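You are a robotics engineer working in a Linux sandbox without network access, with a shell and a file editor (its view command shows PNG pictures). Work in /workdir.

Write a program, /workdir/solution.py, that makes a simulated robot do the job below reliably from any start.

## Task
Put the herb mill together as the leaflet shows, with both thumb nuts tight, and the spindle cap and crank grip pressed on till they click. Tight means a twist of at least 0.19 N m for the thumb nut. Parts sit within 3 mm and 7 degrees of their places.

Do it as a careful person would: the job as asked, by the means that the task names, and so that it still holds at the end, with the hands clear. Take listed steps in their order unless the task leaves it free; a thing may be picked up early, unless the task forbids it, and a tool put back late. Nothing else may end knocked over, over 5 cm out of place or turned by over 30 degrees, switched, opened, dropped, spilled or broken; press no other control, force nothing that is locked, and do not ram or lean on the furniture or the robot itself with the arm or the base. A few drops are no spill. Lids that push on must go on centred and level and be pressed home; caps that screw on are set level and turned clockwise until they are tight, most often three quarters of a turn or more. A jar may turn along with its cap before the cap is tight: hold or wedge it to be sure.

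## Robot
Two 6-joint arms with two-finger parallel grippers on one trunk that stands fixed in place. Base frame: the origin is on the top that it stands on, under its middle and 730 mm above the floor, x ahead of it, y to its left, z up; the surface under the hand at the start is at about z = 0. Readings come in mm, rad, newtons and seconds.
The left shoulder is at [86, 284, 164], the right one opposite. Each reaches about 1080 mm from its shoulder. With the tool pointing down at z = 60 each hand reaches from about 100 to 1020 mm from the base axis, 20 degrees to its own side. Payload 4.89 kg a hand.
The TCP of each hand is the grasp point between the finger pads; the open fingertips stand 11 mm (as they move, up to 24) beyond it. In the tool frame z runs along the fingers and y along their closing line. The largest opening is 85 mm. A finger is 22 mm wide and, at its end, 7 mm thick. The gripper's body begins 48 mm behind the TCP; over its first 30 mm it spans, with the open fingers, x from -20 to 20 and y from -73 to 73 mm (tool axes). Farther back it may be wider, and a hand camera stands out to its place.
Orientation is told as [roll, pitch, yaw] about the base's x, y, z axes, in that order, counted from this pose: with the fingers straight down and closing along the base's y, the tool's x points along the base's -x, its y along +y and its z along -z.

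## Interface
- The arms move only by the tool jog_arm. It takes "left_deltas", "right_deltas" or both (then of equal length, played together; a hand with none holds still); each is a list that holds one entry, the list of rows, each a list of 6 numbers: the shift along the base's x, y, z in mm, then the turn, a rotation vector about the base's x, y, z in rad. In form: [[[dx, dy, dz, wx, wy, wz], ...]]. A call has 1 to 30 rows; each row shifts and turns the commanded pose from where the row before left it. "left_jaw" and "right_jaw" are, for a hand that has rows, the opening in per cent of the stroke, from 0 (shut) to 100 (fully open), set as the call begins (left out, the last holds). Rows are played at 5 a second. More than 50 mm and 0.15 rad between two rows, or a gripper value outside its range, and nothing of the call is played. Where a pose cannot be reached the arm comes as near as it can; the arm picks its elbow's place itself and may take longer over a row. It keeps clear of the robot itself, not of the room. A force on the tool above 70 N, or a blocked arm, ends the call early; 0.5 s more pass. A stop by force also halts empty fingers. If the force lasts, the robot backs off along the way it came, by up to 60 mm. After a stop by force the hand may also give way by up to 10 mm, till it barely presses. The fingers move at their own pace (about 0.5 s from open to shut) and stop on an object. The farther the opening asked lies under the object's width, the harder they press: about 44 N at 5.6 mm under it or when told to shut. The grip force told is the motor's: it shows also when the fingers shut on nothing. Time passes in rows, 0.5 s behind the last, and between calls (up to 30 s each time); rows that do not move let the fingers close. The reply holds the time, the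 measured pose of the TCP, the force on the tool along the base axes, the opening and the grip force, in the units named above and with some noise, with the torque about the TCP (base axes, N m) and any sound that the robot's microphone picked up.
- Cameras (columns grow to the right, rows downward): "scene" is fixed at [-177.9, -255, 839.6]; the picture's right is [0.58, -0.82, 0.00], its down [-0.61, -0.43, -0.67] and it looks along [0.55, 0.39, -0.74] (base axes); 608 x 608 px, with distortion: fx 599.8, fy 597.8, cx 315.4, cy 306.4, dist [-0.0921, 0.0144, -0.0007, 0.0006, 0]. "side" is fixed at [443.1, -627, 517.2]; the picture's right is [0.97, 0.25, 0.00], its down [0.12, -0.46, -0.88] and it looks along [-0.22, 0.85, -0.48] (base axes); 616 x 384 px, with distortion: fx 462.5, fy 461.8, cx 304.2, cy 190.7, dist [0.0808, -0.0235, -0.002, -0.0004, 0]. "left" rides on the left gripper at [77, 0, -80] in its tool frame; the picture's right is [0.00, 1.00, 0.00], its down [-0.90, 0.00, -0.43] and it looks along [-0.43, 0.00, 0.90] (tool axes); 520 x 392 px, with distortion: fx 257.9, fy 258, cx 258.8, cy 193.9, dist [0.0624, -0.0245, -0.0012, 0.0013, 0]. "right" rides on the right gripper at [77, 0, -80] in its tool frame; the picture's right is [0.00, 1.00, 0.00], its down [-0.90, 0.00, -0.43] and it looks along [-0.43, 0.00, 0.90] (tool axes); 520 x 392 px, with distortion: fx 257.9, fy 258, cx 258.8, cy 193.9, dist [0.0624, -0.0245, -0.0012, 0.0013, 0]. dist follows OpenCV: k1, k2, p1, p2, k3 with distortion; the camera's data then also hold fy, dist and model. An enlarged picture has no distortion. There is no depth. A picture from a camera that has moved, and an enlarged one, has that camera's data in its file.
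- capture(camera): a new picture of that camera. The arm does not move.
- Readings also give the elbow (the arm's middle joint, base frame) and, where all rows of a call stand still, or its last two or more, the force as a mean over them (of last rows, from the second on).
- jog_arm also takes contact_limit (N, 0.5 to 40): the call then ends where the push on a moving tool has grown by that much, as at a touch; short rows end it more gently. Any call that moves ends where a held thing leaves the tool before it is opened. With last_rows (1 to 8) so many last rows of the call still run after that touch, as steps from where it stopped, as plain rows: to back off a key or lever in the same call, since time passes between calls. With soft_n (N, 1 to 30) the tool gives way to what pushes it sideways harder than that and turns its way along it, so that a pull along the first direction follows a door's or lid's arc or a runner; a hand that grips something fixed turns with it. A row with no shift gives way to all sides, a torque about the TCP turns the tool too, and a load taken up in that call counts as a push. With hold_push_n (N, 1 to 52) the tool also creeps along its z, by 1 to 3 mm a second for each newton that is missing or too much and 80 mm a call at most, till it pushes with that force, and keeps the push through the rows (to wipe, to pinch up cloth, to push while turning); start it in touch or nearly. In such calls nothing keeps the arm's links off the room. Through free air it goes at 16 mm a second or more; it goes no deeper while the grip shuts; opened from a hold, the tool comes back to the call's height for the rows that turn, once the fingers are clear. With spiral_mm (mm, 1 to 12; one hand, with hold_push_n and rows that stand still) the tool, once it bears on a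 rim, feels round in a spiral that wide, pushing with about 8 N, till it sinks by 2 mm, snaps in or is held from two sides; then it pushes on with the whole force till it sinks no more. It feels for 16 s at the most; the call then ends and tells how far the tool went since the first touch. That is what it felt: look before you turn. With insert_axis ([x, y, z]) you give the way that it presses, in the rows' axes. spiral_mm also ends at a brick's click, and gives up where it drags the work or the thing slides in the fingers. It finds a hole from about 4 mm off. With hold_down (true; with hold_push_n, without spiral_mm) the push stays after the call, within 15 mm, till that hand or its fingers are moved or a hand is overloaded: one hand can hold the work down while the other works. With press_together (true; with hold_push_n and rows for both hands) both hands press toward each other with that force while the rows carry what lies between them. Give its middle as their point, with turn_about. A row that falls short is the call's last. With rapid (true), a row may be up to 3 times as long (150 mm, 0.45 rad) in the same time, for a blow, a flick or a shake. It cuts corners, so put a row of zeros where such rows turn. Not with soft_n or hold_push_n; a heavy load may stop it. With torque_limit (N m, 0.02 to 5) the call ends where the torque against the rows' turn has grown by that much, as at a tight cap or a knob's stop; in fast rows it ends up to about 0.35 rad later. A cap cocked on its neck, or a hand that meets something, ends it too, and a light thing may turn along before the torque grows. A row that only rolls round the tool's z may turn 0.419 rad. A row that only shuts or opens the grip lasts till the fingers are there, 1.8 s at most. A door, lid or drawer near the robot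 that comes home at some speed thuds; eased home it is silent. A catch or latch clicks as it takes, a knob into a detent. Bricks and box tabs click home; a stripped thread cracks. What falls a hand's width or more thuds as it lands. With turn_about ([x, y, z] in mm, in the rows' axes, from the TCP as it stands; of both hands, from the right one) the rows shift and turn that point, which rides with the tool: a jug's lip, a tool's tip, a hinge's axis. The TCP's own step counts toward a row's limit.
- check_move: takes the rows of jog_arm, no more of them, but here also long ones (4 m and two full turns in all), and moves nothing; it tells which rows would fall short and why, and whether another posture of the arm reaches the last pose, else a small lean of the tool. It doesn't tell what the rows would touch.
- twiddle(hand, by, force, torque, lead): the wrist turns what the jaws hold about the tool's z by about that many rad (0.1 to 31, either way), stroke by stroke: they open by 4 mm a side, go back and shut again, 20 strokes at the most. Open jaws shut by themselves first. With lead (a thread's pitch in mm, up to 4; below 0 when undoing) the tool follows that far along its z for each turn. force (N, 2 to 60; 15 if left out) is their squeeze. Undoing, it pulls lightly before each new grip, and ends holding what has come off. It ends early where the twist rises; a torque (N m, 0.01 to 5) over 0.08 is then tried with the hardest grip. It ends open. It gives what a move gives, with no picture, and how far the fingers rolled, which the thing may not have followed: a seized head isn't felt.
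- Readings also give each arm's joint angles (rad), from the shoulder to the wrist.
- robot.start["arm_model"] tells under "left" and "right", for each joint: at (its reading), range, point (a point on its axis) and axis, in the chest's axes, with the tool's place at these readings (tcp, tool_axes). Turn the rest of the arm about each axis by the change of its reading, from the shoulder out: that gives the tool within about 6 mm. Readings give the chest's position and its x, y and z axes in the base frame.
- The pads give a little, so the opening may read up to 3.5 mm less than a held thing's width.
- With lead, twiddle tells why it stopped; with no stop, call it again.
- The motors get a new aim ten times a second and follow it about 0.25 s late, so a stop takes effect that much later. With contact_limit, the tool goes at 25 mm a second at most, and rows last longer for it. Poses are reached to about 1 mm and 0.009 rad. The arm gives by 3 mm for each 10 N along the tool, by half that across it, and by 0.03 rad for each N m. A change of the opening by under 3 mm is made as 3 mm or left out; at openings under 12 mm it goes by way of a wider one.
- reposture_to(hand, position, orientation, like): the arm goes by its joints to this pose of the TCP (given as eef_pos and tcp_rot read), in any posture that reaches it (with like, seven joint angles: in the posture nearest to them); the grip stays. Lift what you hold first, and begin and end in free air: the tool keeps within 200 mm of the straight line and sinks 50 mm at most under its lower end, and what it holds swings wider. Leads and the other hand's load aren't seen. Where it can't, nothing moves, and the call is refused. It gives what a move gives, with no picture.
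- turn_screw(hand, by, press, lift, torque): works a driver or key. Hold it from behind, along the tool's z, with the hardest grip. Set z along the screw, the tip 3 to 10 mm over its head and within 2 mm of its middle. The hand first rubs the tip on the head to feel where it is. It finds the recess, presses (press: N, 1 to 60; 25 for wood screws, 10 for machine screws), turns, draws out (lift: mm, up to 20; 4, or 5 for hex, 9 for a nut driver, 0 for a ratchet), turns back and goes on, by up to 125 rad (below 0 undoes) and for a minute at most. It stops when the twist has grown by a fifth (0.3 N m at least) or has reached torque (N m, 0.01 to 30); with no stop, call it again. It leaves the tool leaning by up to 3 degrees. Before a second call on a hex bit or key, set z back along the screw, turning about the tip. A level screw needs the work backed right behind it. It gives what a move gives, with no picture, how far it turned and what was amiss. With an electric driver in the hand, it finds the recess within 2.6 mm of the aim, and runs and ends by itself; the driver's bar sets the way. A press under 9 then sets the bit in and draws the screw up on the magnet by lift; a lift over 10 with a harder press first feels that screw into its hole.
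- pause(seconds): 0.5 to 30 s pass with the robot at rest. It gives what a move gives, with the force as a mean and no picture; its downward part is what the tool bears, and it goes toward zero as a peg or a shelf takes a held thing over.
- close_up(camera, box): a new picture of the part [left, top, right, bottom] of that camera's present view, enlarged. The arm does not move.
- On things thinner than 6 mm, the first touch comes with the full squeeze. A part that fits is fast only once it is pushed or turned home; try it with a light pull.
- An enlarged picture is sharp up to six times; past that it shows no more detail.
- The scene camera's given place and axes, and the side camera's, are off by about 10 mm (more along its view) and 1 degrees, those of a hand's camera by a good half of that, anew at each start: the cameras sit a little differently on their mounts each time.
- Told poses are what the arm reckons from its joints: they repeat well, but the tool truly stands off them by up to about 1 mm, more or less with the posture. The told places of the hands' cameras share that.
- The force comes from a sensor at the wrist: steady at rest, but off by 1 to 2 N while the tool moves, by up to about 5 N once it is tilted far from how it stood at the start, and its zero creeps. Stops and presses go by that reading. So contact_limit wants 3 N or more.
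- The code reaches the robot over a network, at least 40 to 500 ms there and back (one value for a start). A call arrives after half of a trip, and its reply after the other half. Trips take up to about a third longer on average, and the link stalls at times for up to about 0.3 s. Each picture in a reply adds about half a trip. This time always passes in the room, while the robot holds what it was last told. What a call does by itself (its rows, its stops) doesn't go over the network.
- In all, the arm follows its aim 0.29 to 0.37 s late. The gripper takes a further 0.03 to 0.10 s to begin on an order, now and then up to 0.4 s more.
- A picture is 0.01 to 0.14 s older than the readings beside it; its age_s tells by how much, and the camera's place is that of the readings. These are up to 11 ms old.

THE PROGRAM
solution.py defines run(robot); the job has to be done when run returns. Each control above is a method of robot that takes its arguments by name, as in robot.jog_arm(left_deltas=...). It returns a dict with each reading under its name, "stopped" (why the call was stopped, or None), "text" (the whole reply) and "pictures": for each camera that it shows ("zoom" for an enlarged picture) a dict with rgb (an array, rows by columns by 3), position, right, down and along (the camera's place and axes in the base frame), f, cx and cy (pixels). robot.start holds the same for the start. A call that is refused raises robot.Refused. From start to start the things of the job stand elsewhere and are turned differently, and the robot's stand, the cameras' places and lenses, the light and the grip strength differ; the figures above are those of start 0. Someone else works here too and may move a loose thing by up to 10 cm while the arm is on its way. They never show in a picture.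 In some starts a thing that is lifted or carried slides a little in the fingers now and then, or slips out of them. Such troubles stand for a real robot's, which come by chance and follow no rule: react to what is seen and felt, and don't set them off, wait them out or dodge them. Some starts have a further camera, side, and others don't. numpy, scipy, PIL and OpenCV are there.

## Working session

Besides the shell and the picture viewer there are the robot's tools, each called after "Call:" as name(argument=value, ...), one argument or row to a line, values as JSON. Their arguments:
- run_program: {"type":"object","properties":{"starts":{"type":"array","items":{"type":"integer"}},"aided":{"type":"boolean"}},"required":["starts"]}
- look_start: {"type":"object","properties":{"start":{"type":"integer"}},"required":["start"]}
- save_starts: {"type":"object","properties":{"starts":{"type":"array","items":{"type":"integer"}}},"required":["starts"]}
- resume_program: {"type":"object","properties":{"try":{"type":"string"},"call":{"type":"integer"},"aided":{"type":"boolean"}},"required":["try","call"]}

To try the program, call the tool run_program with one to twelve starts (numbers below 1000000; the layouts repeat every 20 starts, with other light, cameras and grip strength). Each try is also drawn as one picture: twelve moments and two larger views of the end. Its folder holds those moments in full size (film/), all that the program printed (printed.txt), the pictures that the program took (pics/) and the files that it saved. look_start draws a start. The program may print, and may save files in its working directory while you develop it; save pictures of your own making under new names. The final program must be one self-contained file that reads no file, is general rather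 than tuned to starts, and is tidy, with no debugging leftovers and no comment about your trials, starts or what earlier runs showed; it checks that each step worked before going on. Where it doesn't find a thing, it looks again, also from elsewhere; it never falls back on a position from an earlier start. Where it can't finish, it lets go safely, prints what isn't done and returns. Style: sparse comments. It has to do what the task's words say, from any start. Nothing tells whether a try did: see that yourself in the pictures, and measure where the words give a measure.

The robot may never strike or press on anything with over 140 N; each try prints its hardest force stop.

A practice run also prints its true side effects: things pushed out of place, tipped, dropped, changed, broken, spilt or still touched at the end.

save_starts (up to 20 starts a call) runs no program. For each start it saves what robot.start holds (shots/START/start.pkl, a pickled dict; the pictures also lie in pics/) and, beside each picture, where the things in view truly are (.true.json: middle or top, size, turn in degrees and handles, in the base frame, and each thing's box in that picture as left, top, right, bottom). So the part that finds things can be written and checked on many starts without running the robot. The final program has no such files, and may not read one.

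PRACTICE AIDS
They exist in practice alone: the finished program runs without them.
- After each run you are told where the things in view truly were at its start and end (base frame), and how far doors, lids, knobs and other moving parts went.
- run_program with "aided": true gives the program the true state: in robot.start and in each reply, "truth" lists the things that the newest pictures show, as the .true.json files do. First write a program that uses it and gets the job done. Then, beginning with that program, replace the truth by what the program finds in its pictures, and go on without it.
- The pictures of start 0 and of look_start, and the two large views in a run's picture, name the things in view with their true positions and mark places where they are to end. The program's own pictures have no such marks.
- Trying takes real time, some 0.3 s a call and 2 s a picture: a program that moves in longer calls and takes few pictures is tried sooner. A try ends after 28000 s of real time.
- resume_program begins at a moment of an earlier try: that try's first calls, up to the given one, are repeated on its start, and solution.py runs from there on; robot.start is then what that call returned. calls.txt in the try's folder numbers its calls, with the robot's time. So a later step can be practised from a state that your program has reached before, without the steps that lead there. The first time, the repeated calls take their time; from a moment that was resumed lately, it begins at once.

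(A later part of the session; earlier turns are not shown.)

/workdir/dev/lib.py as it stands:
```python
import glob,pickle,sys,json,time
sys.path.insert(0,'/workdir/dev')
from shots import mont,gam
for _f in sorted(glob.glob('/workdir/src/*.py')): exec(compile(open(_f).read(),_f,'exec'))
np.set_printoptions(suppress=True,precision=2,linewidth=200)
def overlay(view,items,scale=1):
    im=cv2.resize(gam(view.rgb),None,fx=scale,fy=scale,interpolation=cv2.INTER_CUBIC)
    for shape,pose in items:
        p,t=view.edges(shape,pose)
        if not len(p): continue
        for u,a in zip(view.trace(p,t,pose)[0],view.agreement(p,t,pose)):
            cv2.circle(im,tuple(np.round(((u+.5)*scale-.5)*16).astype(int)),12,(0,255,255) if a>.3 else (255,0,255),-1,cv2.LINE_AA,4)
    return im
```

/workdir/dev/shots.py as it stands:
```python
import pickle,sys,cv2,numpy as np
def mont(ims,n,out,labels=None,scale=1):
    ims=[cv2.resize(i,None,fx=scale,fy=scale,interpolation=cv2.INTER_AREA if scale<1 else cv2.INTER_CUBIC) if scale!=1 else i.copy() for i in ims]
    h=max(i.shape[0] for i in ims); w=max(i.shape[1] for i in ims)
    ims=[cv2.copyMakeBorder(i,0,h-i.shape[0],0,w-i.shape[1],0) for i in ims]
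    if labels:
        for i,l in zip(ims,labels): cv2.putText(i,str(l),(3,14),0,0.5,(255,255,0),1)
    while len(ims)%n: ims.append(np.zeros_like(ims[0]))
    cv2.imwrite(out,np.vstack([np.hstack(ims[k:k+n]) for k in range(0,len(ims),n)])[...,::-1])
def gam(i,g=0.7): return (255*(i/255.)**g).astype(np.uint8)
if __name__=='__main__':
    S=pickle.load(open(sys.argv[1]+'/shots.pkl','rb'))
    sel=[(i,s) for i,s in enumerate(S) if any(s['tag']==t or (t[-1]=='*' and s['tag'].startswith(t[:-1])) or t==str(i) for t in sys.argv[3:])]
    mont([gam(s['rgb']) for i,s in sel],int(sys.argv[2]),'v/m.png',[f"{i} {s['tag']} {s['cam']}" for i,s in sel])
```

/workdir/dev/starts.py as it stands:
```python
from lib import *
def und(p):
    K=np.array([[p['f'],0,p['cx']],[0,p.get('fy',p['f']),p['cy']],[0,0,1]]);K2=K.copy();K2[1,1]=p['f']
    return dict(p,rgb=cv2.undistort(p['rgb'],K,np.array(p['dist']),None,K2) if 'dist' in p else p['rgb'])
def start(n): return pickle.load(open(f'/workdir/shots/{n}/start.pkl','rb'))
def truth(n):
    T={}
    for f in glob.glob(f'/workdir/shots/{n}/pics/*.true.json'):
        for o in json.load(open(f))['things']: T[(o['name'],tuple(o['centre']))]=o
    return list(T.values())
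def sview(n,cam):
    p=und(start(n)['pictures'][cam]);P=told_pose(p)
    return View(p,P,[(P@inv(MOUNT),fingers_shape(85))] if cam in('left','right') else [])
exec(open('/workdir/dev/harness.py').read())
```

```bash
cd /workdir && cat src/c_vision* src/f_survey*; cat dev/dry.py dev/log.py dev/all.sh dev/lg.sh
```

```text
# ---------------------------------------------------------------- fitting shapes to pictures


class View:
    """An undistorted picture, its camera's pose, and what may block its sight, the fingers first."""

    def __init__(self, picture, pose, blockers=()):
        self.rgb, self.pose, self.blockers = picture["rgb"], pose, list(blockers)
        self.focal, self.centre = picture["f"], np.array([picture["cx"], picture["cy"]])
        self.size = np.array(self.rgb.shape[1::-1])
        self.image = cv2.GaussianBlur(self.rgb.astype(np.float32), (0, 0), 0.9)
        self.field, self.grain = edge_field(self.image)
        self.blurred = {0: self.field}

    def pixels(self, points):
        local = apply(inv(self.pose), points)
        return local[..., :2] / np.maximum(local[..., 2:], 1.0) * self.focal + self.centre

    def inside(self, pixels, border=3):
        return np.all((pixels > border) & (pixels < self.size - 1 - border), -1)

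    def blocked(self, points):
        hidden = np.zeros(len(points), bool)
        for pose, shape in self.blockers:
            hidden |= shape.hides(apply(inv(pose), points), apply(inv(pose), self.pose[:3, 3]))
        return hidden

    @cached_property
    def clear(self):
        """A mask of the picture that is 0 where the fingers are."""
        pose, fingers = self.blockers[0]
        mask = np.ones(self.rgb.shape[:2], np.float32)
        for *centre, hx, hy, hz, _ in fingers.blocks:
            corners = apply(pose, centre + CORNERS * (hx, hy, hz))
            cv2.fillConvexPoly(mask, cv2.convexHull(self.pixels(corners).astype(np.int32)), 0)
        return mask

    def edges(self, shape, pose):
        points, tangents = shape.outline(apply(inv(pose), self.pose[:3, 3]))
        placed = apply(pose, points)
        seen = self.inside(self.pixels(placed)) & ~self.blocked(placed)
        return points[seen], tangents[seen]

    def trace(self, points, tangents, poses):
        """Pixels and edge directions for a stack of poses."""
        local = inv(self.pose) @ poses
        at = points @ local[..., :3, :3].swapaxes(-1, -2) + local[..., None, :3, 3]
        along = tangents @ local[..., :3, :3].swapaxes(-1, -2)
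        ray = at[..., :2] / np.maximum(at[..., 2:], 1.0)
        return ray * self.focal + self.centre, unit(along[..., :2] - ray * along[..., 2:])

    def agreement(self, points, tangents, poses, blur=0):
        """Per pose and point: 1 where the picture has an edge that runs the same way."""
        if blur not in self.blurred:
            self.blurred[blur] = cv2.GaussianBlur(self.field, (0, 0), blur)
        pixels, along = self.trace(points, tangents, poses)
        at = np.clip(np.rint(pixels), 0, self.size - 1).astype(int)
        field = self.blurred[blur][at[..., 1], at[..., 0]]
        ax, ay = along[..., 0], along[..., 1]
        return (field[..., 0] * (ay * ay - ax * ax) - field[..., 1] * 2 * ax * ay) * self.inside(pixels)

    def nearest_edges(self, points, tangents, pose, reach):
        """Lines (normal, offset) of the picture's edges next to the points, and which were found."""
        pixels, along = self.trace(points, tangents, pose)
        normals = np.c_[-along[:, 1], along[:, 0]]
        steps = np.arange(-reach - 1.0, reach + 1.1, 0.5)
        profile = 0.0
        for aside in (-1.5, 0.0, 1.5):
            at = (pixels + aside * along)[:, None] + normals[:, None] * steps[:, None]
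            profile += cv2.remap(self.image, at.astype(np.float32), None, cv2.INTER_LINEAR,
                                 borderMode=cv2.BORDER_REPLICATE) / 3
        slope = norm(profile[:, 2:] - profile[:, :-2])
        before, peak, after, steps = slope[:, :-2], slope[:, 1:-1], slope[:, 2:], steps[2:-2]
        merit = np.sqrt(peak) * np.exp(-(steps / reach) ** 2)
        merit *= (peak >= after) & (peak > before) & (peak > 0.8 * self.grain)
        best = np.arange(len(points)), merit.argmax(1)
        bend = np.minimum(before[best] - 2 * peak[best] + after[best], -1e-6)
        offsets = steps[best[1]] + 0.25 * (before[best] - after[best]) / bend
        return normals, np.sum(pixels * normals, 1) + offsets, merit[best] > 0


def edge_field(image, grain=None):
    """Edge direction as a doubled angle, with a length that saturates above the picture's grain."""
    gx, gy = (cv2.Sobel(image, cv2.CV_32F, *order, scale=1 / 8) for order in ((1, 0), (0, 1)))
    xx, yy, xy = (gx * gx).sum(2), (gy * gy).sum(2), (gx * gy).sum(2)
    grain = grain or max(2.2 * float(np.sqrt(np.percentile((xx + yy)[::3, ::3], 35))), 1.5)
    return np.dstack([xx - yy, 2 * xy]) / (xx + yy + grain ** 2)[..., None], grain


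def nudged(pose, sixes, axes):
    """The pose, shifted (mm) and turned (degrees) along and about the given axes by each row of six."""
    moves = np.tile(np.eye(4), (len(sixes), 1, 1))
    moves[:, :3, :3], moves[:, :3, 3] = rot(np.radians(sixes[:, 3:])), sixes[:, :3]
    return axes @ moves @ inv(axes) @ pose


def search(shape, views, guess, spans, axes):
    """Coarse-to-fine search for the best-matching poses within the spans (mm and degrees)."""
    sights = [(view, *view.edges(shape, guess)) for view in views]
    sights = [(view, p[::1 + len(p) // 260], t[::1 + len(p) // 260]) for view, p, t in sights if len(p)]
    if not sights:
        return np.zeros((1, 6))
    probes = nudged(guess, np.r_[np.zeros((1, 6)), np.eye(6)], axes)
    traces = [view.trace(p, t, probes)[0] for view, p, t in sights]
    gain = np.max([norm(trace[1:] - trace[0]).mean(1) for trace in traces], 0) + 1e-6
    cell = 2
    while np.prod(2 * np.rint(spans * gain / cell) + 1) > 5000:
        cell *= 2
    counts = np.rint(spans * gain / cell)
    grid = np.stack(np.meshgrid(*[np.arange(-n, n + 1) for n in counts]), -1).reshape(-1, 6) * cell / gain
    around = np.stack(np.meshgrid(*[[-1, 0, 1] if span else [0] for span in spans]), -1).reshape(-1, 6)
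    while True:
        poses = nudged(guess, grid, axes)
        score = sum(view.agreement(p, t, poses, 0.55 * cell if cell > 1 else 0).sum(1) for view, p, t in sights)
        best = []
        for index in np.argsort(-score)[:400]:
            if all(np.abs((grid[index] - other) * gain).max() > 1.5 * cell for other in best):
                best.append(grid[index])
                if len(best) == (3 if cell == 1 else min(24, 2500 // len(around))):
                    break
        if cell == 1:
            return np.array(best)
        cell //= 2
        grid = (np.array(best)[:, None] + around * cell / gain).reshape(-1, 6)
        grid = grid[np.all(np.abs(grid) <= spans + 2 * cell / gain, 1)]


def refine(shape, views, guess, six, sigmas, axes):
    """Robust least squares on the nearest edges; sigmas say how far each freedom may stray."""
    free = np.flatnonzero(sigmas)
    six = six.copy()
    for reach in (3.0, 2.5, 2.0, 2.0):
        pose, sights = nudged(guess, six[None], axes)[0], []
        for view in views:
            points, tangents = view.edges(shape, pose)
            if len(points):
                normals, offsets, found = view.nearest_edges(points, tangents, pose, reach)
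                sights.append((view, points[found], tangents[found], normals[found], offsets[found]))
        for _ in range(3 if sights else 0):
            poses = nudged(guess, np.r_[[six], six + 0.01 * np.eye(6)[free]], axes)
            errors = np.hstack([np.sum(view.trace(p, t, poses)[0] * n, -1) - d for view, p, t, n, d in sights])
            slopes, weights = (errors[1:] - errors[0]) / 0.01, 0.3 / (1 + (errors[0] * 3 / reach) ** 2)
            prior = sigmas[free] ** -2.0
            six[free] -= np.linalg.solve((slopes * weights) @ slopes.T + np.diag(prior),
                                         (slopes * weights) @ errors[0] + prior * six[free])
    return nudged(guess, six[None], axes)[0]


def match(shape, views, pose):
    """How well the pictures bear out the shape at this pose: about 0 for not at all, 1 at best."""
    scores = np.concatenate([view.agreement(*view.edges(shape, pose), pose) for view in views])
    return float(scores.sum() / max(len(scores), 25))


def locate(shape, views, guess, spans, sigmas=None, axes=None):
    """The best pose near the guess, and its match."""
    spans, axes = np.array(spans, float), guess if axes is None else axes
    sigmas = spans if sigmas is None else np.array(sigmas, float)
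    poses = [refine(shape, views, guess, six, sigmas, axes) for six in search(shape, views, guess, spans, axes)]
    scores = [match(shape, views, pose) for pose in poses]
    return poses[int(np.argmax(scores))], max(scores)


# ---------------------------------------------------------------- finding things

SYMMETRY = {"housing": 360, "stand": 90, "spindle": 90, "drawer": 360, "hopper": 180, "crank": 360, "packet": 180,
            "cone": 30}


class Look(NamedTuple):
    rim: float      # height of the clearest rim
    period: int     # turn after which that rim repeats; 0 if it is round
    count: int
    sure: float     # match that leaves no doubt in a view of the whole table
    least: float    # match that a close view must reach


LOOKS = {"housing": Look(66, 180, 1, 0.55, 0.5), "hopper": Look(42, 180, 1, 0.55, 0.5),
         "ring": Look(30, 0, 1, 0.7, 0.55), "crank": Look(11.9, 0, 1, 0.74, 0.55),
         "drawer": Look(31, 180, 1, 0.71, 0.55), "stand": Look(30, 90, 1, 0.69, 0.5),
         "packet": Look(20, 180, 3, 0.86, 0.86), "nut": Look(22, 0, 2, 0.74, 0.45), "cone": Look(20, 0, 1, 0.72, 0.5),
         "cap": Look(12, 0, 1, 0.76, 0.5), "spring": Look(10.5, 0, 1, 0.8, 0.45), "grip": Look(29, 0, 1, 0.65, 0.4)}


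def overhead(view, height, low, high):
    """The picture as a map (1 mm a pixel) of the level plane at that height, and where the map is valid."""
    lens = np.array([[view.focal, 0, view.centre[0]], [0, view.focal, view.centre[1]], [0, 0, 1]])
    warp = lens @ (inv(view.pose) @ shift(*low, height))[:3, [0, 1, 3]]
    size, flags = tuple(np.subtract(high, low).astype(int)), cv2.INTER_LINEAR | cv2.WARP_INVERSE_MAP
    return (cv2.warpPerspective(view.image, warp, size, flags=flags, borderMode=cv2.BORDER_REPLICATE),
            cv2.warpPerspective(view.clear, warp, size, flags=flags) > 0.9)


def table_ends(view):
    """How far the wooden top is seen to reach, ahead and to the left."""
    image, valid = overhead(view, 0.0, (0, 0), (1000, 1000))
    warmth = np.clip(100 * np.log((image[..., 0] + 6) / (image[..., 2] + 6)) + 50, 0, 255).astype(np.uint8)
    level = cv2.threshold(warmth[valid], 0, 255, cv2.THRESH_OTSU)[0]
    wood = cv2.morphologyEx((valid & (warmth > level)).astype(np.uint8), cv2.MORPH_OPEN, np.ones((17, 17)))
    _, labels, sizes, _ = cv2.connectedComponentsWithStats(wood)
    ys, xs = np.nonzero(labels == 1 + np.argmax(sizes[1:, cv2.CC_STAT_AREA]))
    return float(np.sort(xs)[-400]), float(np.sort(ys)[-1000])


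def find_leaflet(views, far_wall):
    shape = leaflet_shape()
    fits = [locate(shape, views, flat(far_wall - 200, y), [70, 90, 0, 0, 0, 10], [70, 90, 8, 0, 1, 10])
            for y in (-80, 80, 240)]
    pose, quality = max(fits, key=lambda fit: fit[1])
    return flat(*pose[:2, 3], yaw_of(pose)), quality


def edge_map(views, height, low, high):
    """The views' edges laid on one level plane; only edges at that height coincide."""
    sums = np.zeros((*np.subtract(high, low).astype(int)[::-1], 3), np.float32)
    for view in views:
        image, valid = overhead(view, height, low, high)
        x, y, width, depth = cv2.boundingRect(valid.astype(np.uint8))
        part = np.s_[y:y + depth, x:x + width]
        if min(width, depth) > 3:
            sums[part] += np.dstack([edge_field(image[part], view.grain)[0], valid[part]]) * valid[part][..., None]
    return cv2.GaussianBlur(sums[..., :2] / np.maximum(sums[..., 2:], 1), (0, 0), 0.8)


def sightings(kind, views, low, high):
    """Places and poses at which the rim of this kind of thing seems to show, the likeliest first."""
    height, period, shape = *LOOKS[kind][:2], SHAPES[kind]
    if not period:
        shape = turned([], [(radius, z) for radius, z, x in shape.rims if not x], 1.2)
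    rim = np.abs(shape.points[:, 2] - height) < 0.25
    points, tangents = shape.points[rim], shape.tangents[rim]
    middle = np.round((points.min(0) + points.max(0)) / 2 * (1, 1, 0))
    cell = 2 if period else 1
    field = cv2.resize(edge_map(views, height, low, high), None, fx=1 / cell, fy=1 / cell, interpolation=cv2.INTER_AREA)
    half = int(norm((points - middle)[:, :2]).max() / cell) + 2
    yaws, scores = np.arange(0, period or 1, 4), []
    for yaw in yaws:
        at, along = np.rint(apply(turn(yaw), points - middle) / cell).astype(int) + half, apply(turn(yaw), tangents)
        kernel = np.zeros((2, 2 * half + 1, 2 * half + 1), np.float32)
        kernel[:, at[:, 1], at[:, 0]] = along[:, 1] ** 2 - along[:, 0] ** 2, -2 * along[:, 0] * along[:, 1]
        scores.append(sum(cv2.filter2D(field[..., k], -1, kernel[k], borderType=cv2.BORDER_CONSTANT) for k in (0, 1)))
    best = np.max(scores, 0)
    rows, columns = np.nonzero((best > 0) & (best >= cv2.dilate(best, np.ones((15, 15)))))
    for index in np.argsort(-best[rows, columns])[:300]:
        row, column = rows[index], columns[index]
        place, yaw = np.add(low, (cell * column, cell * row)), yaws[np.argmax([s[row, column] for s in scores])]
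        yield place, [flat(*place, yaw + more) @ shift(*-middle) for more in range(0, SYMMETRY.get(kind, 1), 180)]


def candidates(kind, views, low, high, is_free):
    """Fits (pose, quality) of the kind in free places of the table, the best first."""
    fits, spans = [], [6, 6, 0, 0, 0, 4] if LOOKS[kind].period else [3, 3, 0, 0, 0, min(SYMMETRY.get(kind, 0) / 2, 100)]
    for place, guesses in sightings(kind, views, low, high):
        near = [view for view in views if view.inside(view.pixels((*place, 10)), -120)]
        if near and is_free(place):
            fits.append(max((locate(SHAPES[kind], near, pose, spans) for pose in guesses), key=lambda fit: fit[1]))
        if len(fits) == LOOKS[kind].count + 3:
            break
    return sorted(fits, key=lambda fit: -fit[1])


"""dry run with perfect vision and a kinematic robot: python3 dev/dry.py [-v] n..."""
import sys, io, contextlib
sys.path.insert(0, '/workdir/dev')
exec(open('/workdir/dev/lib.py').read()); exec(open('/workdir/dev/starts.py').read().replace('from lib import *', ''))
import traceback
VERB = '-v' in sys.argv
class Dry:
    class Refused(Exception): pass
    def __init__(s, n):
        s.start = start(n); T = truth(n); s.room = room_from_truth(T); s.r = {k: v for k, v in s.start.items() if k not in ('pictures', 'arm_model')}
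        s.r['text'] = ''; s.r['stopped'] = None; s.held = None; s.calls = 0; s.notes = []; s.worst = (99, '')
        s.P = {h: frame(s.r[h + '_eef_pos'], Rotation.from_euler('xyz', s.r[h + '_tcp_rot']).as_matrix() @ DOWN) for h in ('left', 'right')}
        s.home = {id(t): t.pose.copy() for t in s.room.things}; s.tw = 0
        if not any(t.kind == 'stand' for t in s.room.things): s.room.things.append(Thing('stand', raised(s.one('spindle').pose, -4)))
        for o in T:
            if 'packet' in o['name']: s.room.things.append(Thing('packet', flat(*o['centre'][:2], 0)))
    def one(s, k): return [t for t in s.room.things if t.kind == k][0]
    def jog_arm(s, **k):
        r = s.r = dict(s.r); s.calls += 1; r['text'] = ''; r['stopped'] = None
        for h in ('left', 'right'):
            if h + '_deltas' not in k: continue
            rows = k[h + '_deltas'][0]; assert 1 <= len(rows) <= 30
            if h + '_jaw' in k:
                w = k[h + '_jaw'] * .85
                if w == 0 and h == 'left' and not s.held:
                    tip = apply(s.P[h], (0, 0, 20))
                    c = [(norm(apply(t.pose, g.point) - tip), i, g) for i, t in enumerate(s.room.things) for g in GRIPS.get(t.kind, ())]
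                    d, i, g = min(c)
                    if s.room.things[i].kind == 'nut' and callers(2, 2) == 'set_opening<regrip': w = g.width
                    elif d < 14: s.held = s.room.things[i]; s.g = inv(s.P[h]) @ s.held.pose; w = g.width
                elif s.held and h == 'left' and w > r['left_gripper_width']:
                    t = s.held; s.held = None; H = s.one('housing').pose; loc = (inv(H) @ t.pose)[:3, 3]
                    if t.kind != 'housing' and loc[2] > 6:
                        x, y, z = SEATS[t.kind].place
                        t.pose = t.pose.copy(); t.pose[2, 3] = z
                        if t.kind == 'drawer': t.pose = H @ shift(x, y, z)
                    else: t.pose = flat(*t.pose[:2, 3], yaw_of(t.pose))
                r[h + '_gripper_width'] = w
            for w in np.array(rows):
                assert norm(w[:3]) <= 50 and norm(w[3:]) <= .15, w
                s.P[h] = frame(s.P[h][:3, 3] + w[:3], rot(w[3:]) @ s.P[h][:3, :3])
                if s.held and h == 'left': s.held.pose = s.P[h] @ s.g
            r[h + '_eef_pos'] = list(s.P[h][:3, 3]); r[h + '_tcp_rot'] = list(Rotation.from_matrix(s.P[h][:3, :3] @ DOWN).as_euler('xyz'))
            r['clock'] = round(r['clock'] + len(rows) * .2 + .9, 1)
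            if 'hold_push_n' in k: r['text'] = 'click'
            if 'torque_limit' in k: r['stopped'] = 'torque'
            r['left_moment'] = [0, 0, .3]
            if VERB: print('   ', s.calls, callers(), s.P[h][:3, 3], np.degrees(r[h + '_tcp_rot']).round(), r[h + '_gripper_width'])
        return r
    def check_move(s, **k): return dict(text='every row is in reach')
    def twiddle(s, **k):
        s.tw += 1; return dict(s.r, stopped='the twist at the wrist rose to the torque asked for')
    def pause(s, **k): return s.r
    def close_up(s, camera, box):
        C = s.P[camera] @ MOUNT; z = 520 / (box[2] - box[0])
        return dict(pictures=dict(zoom=dict(rgb=IMG, position=C[:3, 3], right=C[:3, 0], down=C[:3, 1], along=C[:3, 2], f=258 * z, cx=(258.8 - box[0]) * z, cy=(193.9 - box[1]) * z)))
IMG = np.zeros((392, 520, 3), np.uint8)
def callers(n=2, k=4):
    out = []; f = sys._getframe(n)
    while f and len(out) < k:
        if f.f_code.co_name not in ('play', 'move', '<lambda>', '<genexpr>', '<listcomp>', 'wrapped', 'once', 'attempt', 'zoom', 'view'): out.append(f.f_code.co_name)
        f = f.f_back
    return '<'.join(out)
NAMES = {id(v): k for k, v in SHAPES.items()}
def _vinit(self, picture, pose, blockers=()):
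    self.rgb, self.pose, self.blockers = picture["rgb"], pose, list(blockers)
    self.focal, self.centre = picture["f"], np.array([picture["cx"], picture["cy"]]); self.size = np.array(self.rgb.shape[1::-1])
View.__init__ = _vinit
def locate(shape, views, guess, spans, sigmas=None, axes=None):
    kind = NAMES.get(id(shape))
    if kind is None: return guess, 1.0
    t = min([t for t in R.room.things if t.kind == kind], key=lambda t: norm((t.pose - guess)[:3, 3]))
    if norm((t.pose - guess)[:3, 3]) > max(spans[:3]) * 1.5 + 3: return guess, 0.1
    pose = t.pose.copy()
    per = SYMMETRY.get(kind)
    d = yaw_of(guess) - yaw_of(pose)
    pose = pose @ turn(d - (wrap(d, per) if per else 0))
    n = sum(len(v.edges(shape, pose)[0]) for v in views)
    if n < 40: R.notes.append(f'few({n}):{callers(2,1)}:{kind}')
    return pose, 0.85
def candidates(kind, views, low, high, is_free):
    return [(flat(*t.pose[:2, 3], yaw_of(t.pose)), 0.95) for t in R.room.things if t.kind == kind and is_free(t.pose[:2, 3])]
def table_ends(view): return R.room.far_wall - 6, R.room.left_wall - 6
def find_leaflet(views, far): return R.room.leaflet, 1.0
def traced(cls, *names):
    for name in names:
        def make(f, name):
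            def wrapped(self, *a, **k):
                kind = getattr(a[0], 'kind', '') if a else ''
                if VERB: print('==', name, kind)
                t = time.process_time(); r = f(self, *a, **k); t = time.process_time() - t
                if name == 'bring_out': R.notes.append(f'out:{kind}>{a[0].pose[0,3]:.0f},{a[0].pose[1,3]:.0f}')
                if name == 'choose_site' and np.abs(r - self.housing.pose).max() > .3: R.notes.append(f'site{six(inv(self.housing.pose) @ r)[[0,1,5]].round()}')
                if name == 'take' and tilt_of(self.hand.pose @ FLIP) > 1: R.notes.append(f'pitch:{kind}:{tilt_of(self.hand.pose @ FLIP):.0f}')
                if t > 8: R.notes.append(f'slow:{name}:{kind}:{t:.0f}')
                return r
            return wrapped
        setattr(cls, name, make(getattr(cls, name), name))
traced(Assembly, 'choose_site', 'bring_out', 'slide_housing', 'set_down', 'take')
if __name__ == '__main__':
    for n in [int(a) for a in sys.argv[1:] if a != '-v']:
        R = Dry(n); t = time.process_time(); print('---', n)
        try: run(R)
        except Exception: traceback.print_exc(limit=-4)
        print(f'   clock {R.r["clock"]:.0f} calls {R.calls} cpu {time.process_time() - t:.0f}', ' '.join(R.notes), flush=True)


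# ---- dev logging
import pickle, time, sys, traceback
np.set_printoptions(suppress=True, precision=1, linewidth=220)
KINDS = {'mill housing': 'housing', 'catch drawer': 'drawer', 'spindle stand': 'stand', 'spindle': 'spindle', 'burr spring': 'spring', 'cone burr': 'cone', 'ring burr': 'ring', 'hopper': 'hopper', 'thumb nut': 'nut', 'crank': 'crank', 'spindle cap': 'cap', 'crank grip': 'grip'}
KNOWN = ('clock', 'left_', 'right_', 'chest', 'left joints', 'right joints', 'hardest press', 'stops so far')
LOG = open('log.txt', 'w'); SHOTS = []; NAMES = {id(v): k for k, v in SHAPES.items()}
def log(*a): print(*a, file=LOG, flush=True)
def six(p): return np.r_[p[:3, 3], np.degrees(rotvec(p))]
def callers(n=2, k=3):
    out = []; f = sys._getframe(n)
    while f and len(out) < k:
        if f.f_code.co_name not in ('play', 'move', '<lambda>', '<genexpr>', '<listcomp>', 'wrapped', 'once', 'attempt', 'zoom', 'view'): out.append(f.f_code.co_name)
        f = f.f_back
    return '<'.join(out)
class Proxy:
    def __init__(s, robot):
        s._r = robot; s.n = 0; s.start = robot.start; s.Refused = robot.Refused; s.seen = {}; s.t = 0
    def __getattr__(s, name):
        f = getattr(s._r, name)
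        def call(**k):
            s.n += 1
            try: r = f(**k)
            except s.Refused as e: log(f'#{s.n} REFUSED {name} {e} {callers()}'); raise
            x = ' | '.join(x for x in r['text'].split('\n') if x.strip() and not x.startswith(KNOWN)).replace('the force on the tool changed by as much as was asked; the commanded pose now lies on the row\'s line, as far along as the tool got', 'TOUCH')
            if name in ('jog_arm', 'twiddle'):
                h = 'right' if 'right_deltas' in k else 'left'; s.t = r['clock']
                o = {a: b for a, b in k.items() if 'deltas' not in a and a not in ('hand', 'insert_axis')}
                log(f"#{s.n} t{r['clock']:.0f} {callers()} {h[0]} {np.array(r[h + '_eef_pos'])} {np.degrees(r[h + '_tcp_rot']).round()} w{r[h + '_gripper_width']} g{r[h + '_grip_force']:.0f} F{np.array(r[h + '_ft_force']).round()} {'M%.2f' % r[h + '_moment'][2] if 'tighten' in callers() else ''} {' '.join(f'{a}={b:.3g}' for a, b in o.items())} {x[:330]}")
            elif name == 'check_move' and 'fall short' in x: log(f'#{s.n} CHECK {callers()} {x[:200]}')
            for o in r.get('truth') or ():
                if o['name'] in KINDS and o['name'] != 'thumb nut' or o['name'] == 'thumb nut':
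                    now = (tuple(o['centre']), o.get('yaw'), o.get('tilt'))
                    old = s.seen.setdefault(o['name'], [])
                    if not any(norm(np.subtract(now[0], p[0])) < 1.9 and abs(wrap((now[1] or 0) - (p[1] or 0))) < 3 and abs((now[2] or 0) - (p[2] or 0)) < 3 for p in old):
                        old.append(now); log(f"      TRUTH {KINDS[o['name']]} {o['centre']} yaw {o.get('yaw')} tilt {o.get('tilt')} z {o.get('foot_top_z')}")
            return r
        return call
_locate = locate
def locate(shape, views, guess, spans, sigmas=None, axes=None):
    pose, q = _locate(shape, views, guess, spans, sigmas, axes)
    who = callers(2, 2)
    if not who.startswith(('candidates', 'find_leaflet', 'calibrate')):
        kind = NAMES.get(id(shape), '?'); d = six(inv(guess) @ pose)
        log(f"   fit{len(SHOTS)} {who} {kind} q{q:.2f} d{d} at {pose[:3, 3]} yaw {yaw_of(pose):.1f}")
        SHOTS.append(dict(tag=f'{who} {kind} q{q:.2f}', kind=kind, pose=pose, guess=guess, spans=spans, sigmas=sigmas, axes=axes, views=[pack(v) for v in views]))
    return pose, q
def pack(v):
    if not hasattr(v, 'packed'): v.packed = dict(jpg=cv2.imencode('.jpg', v.rgb, [1, 97])[1], f=v.focal, cx=v.centre[0], cy=v.centre[1], pose=v.pose, blockers=[(p, NAMES.get(id(s)) or s.blocks[0][1]) for p, s in v.blockers])
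    return v.packed
_candidates = candidates
def candidates(kind, views, low, high, is_free):
    fits = _candidates(kind, views, low, high, is_free)
    log(f'   candidates {kind}', ' '.join(f'{q:.2f}@{p[0, 3]:.0f},{p[1, 3]:.0f}' for p, q in fits[:4]))
    SHOTS.append(dict(tag='candidates ' + kind, kind=kind, pose=fits[0][0] if fits else np.eye(4), low=low, high=high, views=[pack(v) for v in views]))
    return fits
def traced(cls, *names):
    for name in names:
        def make(f, name):
            def wrapped(self, *a, **k):
                log(f"== {name} {getattr(a[0], 'kind', '') if a else ''}")
                try: r = f(self, *a, **k)
                except Failed as e: log(f'!! {name}: {e}'); raise
                if name in ('is_seated', 'choose_site'): log('   ->', r if name == 'is_seated' else six(inv(self.housing.pose) @ r))
                return r
            return wrapped
        setattr(cls, name, make(getattr(cls, name), name))
traced(Assembly, 'survey', 'clear_site', 'choose_site', 'bring_out', 'slide_housing', 'set_down', 'slip_on', 'slide_in', 'screw_on', 'press_on', 'is_seated', 'stand_clear')
_run = run
def run(robot):
    t = time.time(); robot = Proxy(robot)
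    try: _run(robot)
    except Exception: log(traceback.format_exc()); raise
    finally:
        pickle.dump(SHOTS, open('fits.pkl', 'wb')); log('real', round(time.time() - t), 'cpu', round(time.process_time()))
#!/bin/bash
cd /workdir; L=${@:-$(seq 0 19)}; export OMP_NUM_THREADS=1 OPENBLAS_NUM_THREADS=1
echo $L | tr ' ' '\n' | xargs -P2 -I{} sh -c 'timeout 150 python3 dev/dry.py {} > /tmp/dry{}.txt 2>&1'
for n in $L; do uniq /tmp/dry$n.txt | grep -v "is together" | sed 's/Not done.*//; s/few(37):approach:housing//' | tr '\n' ' ' | cut -c1-420; echo; done
#!/bin/bash
# dev/lg.sh RUN from-pattern nlines : compact log
f=$(ls -d /workdir/runs/$1*|head -1)/log.txt
awk -v p="$2" 'f||$0~p{f=1;print}' $f | grep -v "go_and_see<\|overview<survey" | sed 's/ F\[[-0-2. ]*\]//; s/left_jaw/jaw/; s/contact_limit/cl/; s/  */ /g; s/\[ /[/g; s/\. / /g; s/\.\]/]/g' | cut -c1-${4:-190} | head -${3:-80}
```

```bash
cd /workdir && grep -h "heard" runs/*/log.txt runs/*/printed.txt 2>/dev/null | sed 's/.*\(heard.*\)/\1/' | cut -c1-120 | sort | uniq -c | sort -rn | head; ls runs | tail -12; cat dev/lib.py dev/starts.py dev/why.py; dev/lg.sh 027 "== press_on" 70 | grep -v "settle<\|follow<travel<overview\|take<lift\|follow<travel<go_and"
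```

```text
      2 heard: snap
      1 heard: pop
016_start2
017_start2
018_start6
019_start6
020_start6
021_start6
022_start6
023_start6
024_start6
025_start6
026_start6
027_start6
import glob,pickle,sys,json,time
sys.path.insert(0,'/workdir/dev')
from shots import mont,gam
for _f in sorted(glob.glob('/workdir/src/*.py')): exec(compile(open(_f).read(),_f,'exec'))
np.set_printoptions(suppress=True,precision=2,linewidth=200)
def overlay(view,items,scale=1):
    im=cv2.resize(gam(view.rgb),None,fx=scale,fy=scale,interpolation=cv2.INTER_CUBIC)
    for shape,pose in items:
        p,t=view.edges(shape,pose)
        if not len(p): continue
        for u,a in zip(view.trace(p,t,pose)[0],view.agreement(p,t,pose)):
            cv2.circle(im,tuple(np.round(((u+.5)*scale-.5)*16).astype(int)),12,(0,255,255) if a>.3 else (255,0,255),-1,cv2.LINE_AA,4)
    return im
from lib import *
def und(p):
    K=np.array([[p['f'],0,p['cx']],[0,p.get('fy',p['f']),p['cy']],[0,0,1]]);K2=K.copy();K2[1,1]=p['f']
    return dict(p,rgb=cv2.undistort(p['rgb'],K,np.array(p['dist']),None,K2) if 'dist' in p else p['rgb'])
def start(n): return pickle.load(open(f'/workdir/shots/{n}/start.pkl','rb'))
def truth(n):
    T={}
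    for f in glob.glob(f'/workdir/shots/{n}/pics/*.true.json'):
        for o in json.load(open(f))['things']: T[(o['name'],tuple(o['centre']))]=o
    return list(T.values())
def sview(n,cam):
    p=und(start(n)['pictures'][cam]);P=told_pose(p)
    return View(p,P,[(P@inv(MOUNT),fingers_shape(85))] if cam in('left','right') else [])
exec(open('/workdir/dev/harness.py').read())
import sys
_a=sys.argv; sys.argv=['x']
exec(open('/workdir/dev/dry.py').read().split("if __name__")[0]); sys.argv=_a
def why(h, poses, opening, load=None, skip=(), margin=0):
    poses=np.array(poses); links, limits, _ = h.arm.solve(poses); hand = placed(poses, hand_balls(opening))
    G={'lim':limits,'self':gaps_between(hand,links[:,:30])-5,'table':100*(lowest(hand)+1),'links':h.room.thing_gaps(links[:,4:],skip)-4}
    if load: hand=np.concatenate([hand, placed(poses @ load[1], load[0].shape.balls)], 1); skip=(*skip,load[0])
    mv = np.concatenate([links[:, 4:], hand], 1); c,r=mv[...,:3],mv[...,3]
    G.update({'wall':(h.room.left_wall-c[...,1]-r).min(-1)-6,'fixed':h.room.fixed_gaps(mv)-6,'things':h.room.thing_gaps(hand,skip)-margin,'base':gaps_between(hand,links[:,:4])-12,'other':gaps_between(mv,h.other.balls())-15})
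    M=np.array(list(G.values())); return ' '.join(f"{list(G)[m.argmin()]}{m.min():.0f}" for m in M.T)
_travel=Hand.travel
def travel(h,poses,opening=None):
    try: return _travel(h,poses,opening)
    except Failed:
        w=h.opening if opening is None else opening
        print('TRAVEL',callers(2,5),len(poses),'from',h.aim[:3,3],round(h.yaw),why(h,[raised(h.aim,d) for d in (0,20,50,100)],w,h.carried,margin=12))
        if len(poses): print('  to',poses[0][:3,3],why(h,poses[:10],w,h.carried),'|',why(h,[raised(poses[0],d) for d in (0,10,25,55)],w,h.carried,margin=12))
        raise SystemExit
Hand.travel=travel
for n in sys.argv[1:]:
    R=Dry(int(n)); print('---',n)
    try: run(R)
    except SystemExit: pass
== press_on cap
 fit127 inspect<see cap q0.89 d[-0.5 0.5 0 0 0 0 ] at [253.8 14.4 0 ] yaw 0.0
#519 t872 rise<lift<fetch l [253.8 14.9 66 ] [0 -0 90] w19.6 g29 
 TRUTH cap [254.0, 14.0, 46.0] yaw 53.0 tilt 0 z [39.0, 54.0]
 fit129 check_hold<lift cap q0.88 d[-0.1 -0.4 0 0 0 0 ] at [253.1 14.8 38.9] yaw -0.0
 fit130 check_hold<lift cap q0.88 d[-0.1 -0.4 10 0 0 0 ] at [253.1 14.8 38.8] yaw -0.0
#522 t875 follow<travel<approach l [356.6 175.9 189.7] [0 -0 86] w19.6 g29 
 TRUTH cap [357.0, 176.0, 170.0] yaw 49.0 tilt 0 z [163.0, 178.0]
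 fit131 check_hold<approach cap q0.87 d[0 -0.1 0.1 0 0 0 ] at [356.3 175.6 162.7] yaw -3.9
 fit132 check_hold<approach cap q0.87 d[0 -0.1 10.1 0 0 0 ] at [356.3 175.6 162.7] yaw -3.9
 fit133 approach<press_on housing q0.94 d[-0.8 -0.3 0 0 0 -0 ] at [355.8 177.9 0 ] yaw -94.2
#525 t878 lower<press_on<fit l [356.6 175.6 176.3] [0 -0 86] w19.6 g29 cl=4 stopped in row 6 (left hand): TOUCH
 TRUTH cap [357.0, 175.0, 157.0] yaw 49.0 tilt 0 z [149.0, 164.0]
#526 t880 press_on<fit<run l [357.2 176 175.1] [0 -0 86] w19.6 g29 hold_push_n=12 heard: snap
#527 t882 press_on<fit<run l [357.5 175.4 171.6] [0 -0 86] w19.6 g28 F[-4 2 17] hold_push_n=20 
 TRUTH crank [356.0, 142.0, 143.0] yaw -93.0 tilt 3 z [131.0, 155.0]
 TRUTH cap [358.0, 176.0, 156.0] yaw 53.0 tilt 1 z [148.0, 163.0]
#528 t884 press_on<fit<run l [357.3 175.4 170.4] [0 -0 86] w19.6 g29 F[-4 2 29] hold_push_n=30 
 TRUTH spindle [357.0, 177.0, 102.0] yaw -92.0 tilt 1 z [48.0, 157.0]
#529 t886 set_opening<let_go<press_on l [357.1 175.4 170.7] [0 -0 86] w31.4 g0 jaw=37.2 
#530 t887 rise<press_on<fit l [356.8 175.4 188.2] [0 -0 86] w31.4 g0 
== is_seated cap
 fit134 measure_mill<is_seated housing q0.86 d[0.1 -0.1 0 0 0 -0 ] at [356 177 0] yaw -94.2
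 fit135 is_seated<fit cap q0.94 d[-0.4 0.2 0.4 0.4 1.1 -0 ] at [356.3 175.5 148.6] yaw -94.2
 fit136 is_seated<fit cap q0.94 d[-0.4 0.2 -28.6 0.6 1.4 0 ] at [356.3 175.5 148.6] yaw -94.2
 -> True
== press_on grip
 fit137 inspect<see grip q0.81 d[0 0.8 0 0 0 0 ] at [499.5 -158.5 0 ] yaw 0.0
#549 t907 rise<lift<fetch l [499.2 -158.1 73.5] [0 0 90] w25.5 g30 
 TRUTH grip [500.0, -159.0, 56.0] yaw 109.0 tilt 0 z [40.0, 71.0]
 fit139 check_hold<lift grip q0.54 d[-0.1 -0.4 0.1 0 0 0 ] at [498.6 -158.6 40 ] yaw 0.0
 fit140 check_hold<lift grip q0.55 d[-0.1 -0.4 10.1 0 0 0 ] at [498.6 -158.5 39.9] yaw 0.0
#552 t911 follow<travel<approach l [351.4 106.2 194.4] [0 0 86] w25.5 g29 
 TRUTH grip [352.0, 106.0, 177.0] yaw 105.0 tilt 0 z [161.0, 192.0]
 fit141 check_hold<approach grip q0.56 d[0 -0 0.1 0 0 0 ] at [351 105.8 161.3] yaw -4.2
 fit142 check_hold<approach grip q0.56 d[0 -0.1 10.2 0 0 0 ] at [351 105.8 161.3] yaw -4.2
 fit143 approach<press_on housing q0.95 d[-1.2 -0.2 0 0 0 -0.1] at [355.9 178.2 0 ] yaw -94.3
#555 t914 lower<press_on<fit l [351.6 105.9 172.9] [0 0 86] w25.5 g29 cl=4 
 TRUTH grip [352.0, 105.0, 155.0] yaw 105.0 tilt 0 z [140.0, 171.0]
#556 t916 press_on<fit<run l [351.4 105.3 163.3] [0 0 86] w25.5 g28 F[-0 -1 4] hold_push_n=12 heard: pop
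 TRUTH crank [354.0, 142.0, 141.0] yaw -94.0 tilt 12 z [122.0, 160.0]
 TRUTH cap [357.0, 175.0, 159.0] yaw 55.0 tilt 7 z [149.0, 168.0]
 TRUTH grip [352.0, 105.0, 146.0] yaw 104.0 tilt 8 z [128.0, 163.0]
#557 t918 press_on<fit<run l [351.8 105.6 149.7] [0 0 86] w25.2 g29 F[0 -2 4] hold_push_n=20 heard: snap
 TRUTH cap [381.0, 127.0, 103.0] yaw -67.0 tilt 76 z [88.0, 118.0]
 TRUTH grip [352.0, 105.0, 144.0] yaw 102.0 tilt 14 z [125.0, 163.0]
#558 t920 press_on<fit<run l [351.4 105.2 136.9] [0 -0 86] w25.2 g29 F[-5 2 23] hold_push_n=30 
 TRUTH cap [494.0, 17.0, 8.0] yaw -119.0 tilt 180 z [0.0, 15.0]
 TRUTH grip [352.0, 104.0, 142.0] yaw 101.0 tilt 14 z [123.0, 161.0]
#559 t922 set_opening<let_go<press_on l [351.3 105.1 136.9] [0 -0 86] w36.6 g0 jaw=43.8 
 TRUTH grip [353.0, 105.0, 152.0] yaw 102.0 tilt 3 z [136.0, 169.0]
#560 t923 rise<press_on<fit l [351.3 106 158.5] [0 -0 86] w36.6 g0 
== is_seated grip
 fit144 measure_mill<is_seated housing q0.87 d[0 -0.1 0 0 0 0 ] at [355.9 177 0 ] yaw -94.2
 fit145 is_seated<fit grip q0.66 d[0.6 1.8 -3.3 0.1 0.9 -0 ] at [352.4 104.7 137.7] yaw -94.2
 fit146 is_seated<fit grip q0.49 d[1.3 1.3 -30.4 -1 0.6 -0 ] at [352 104 139.6] yaw -94.2
```

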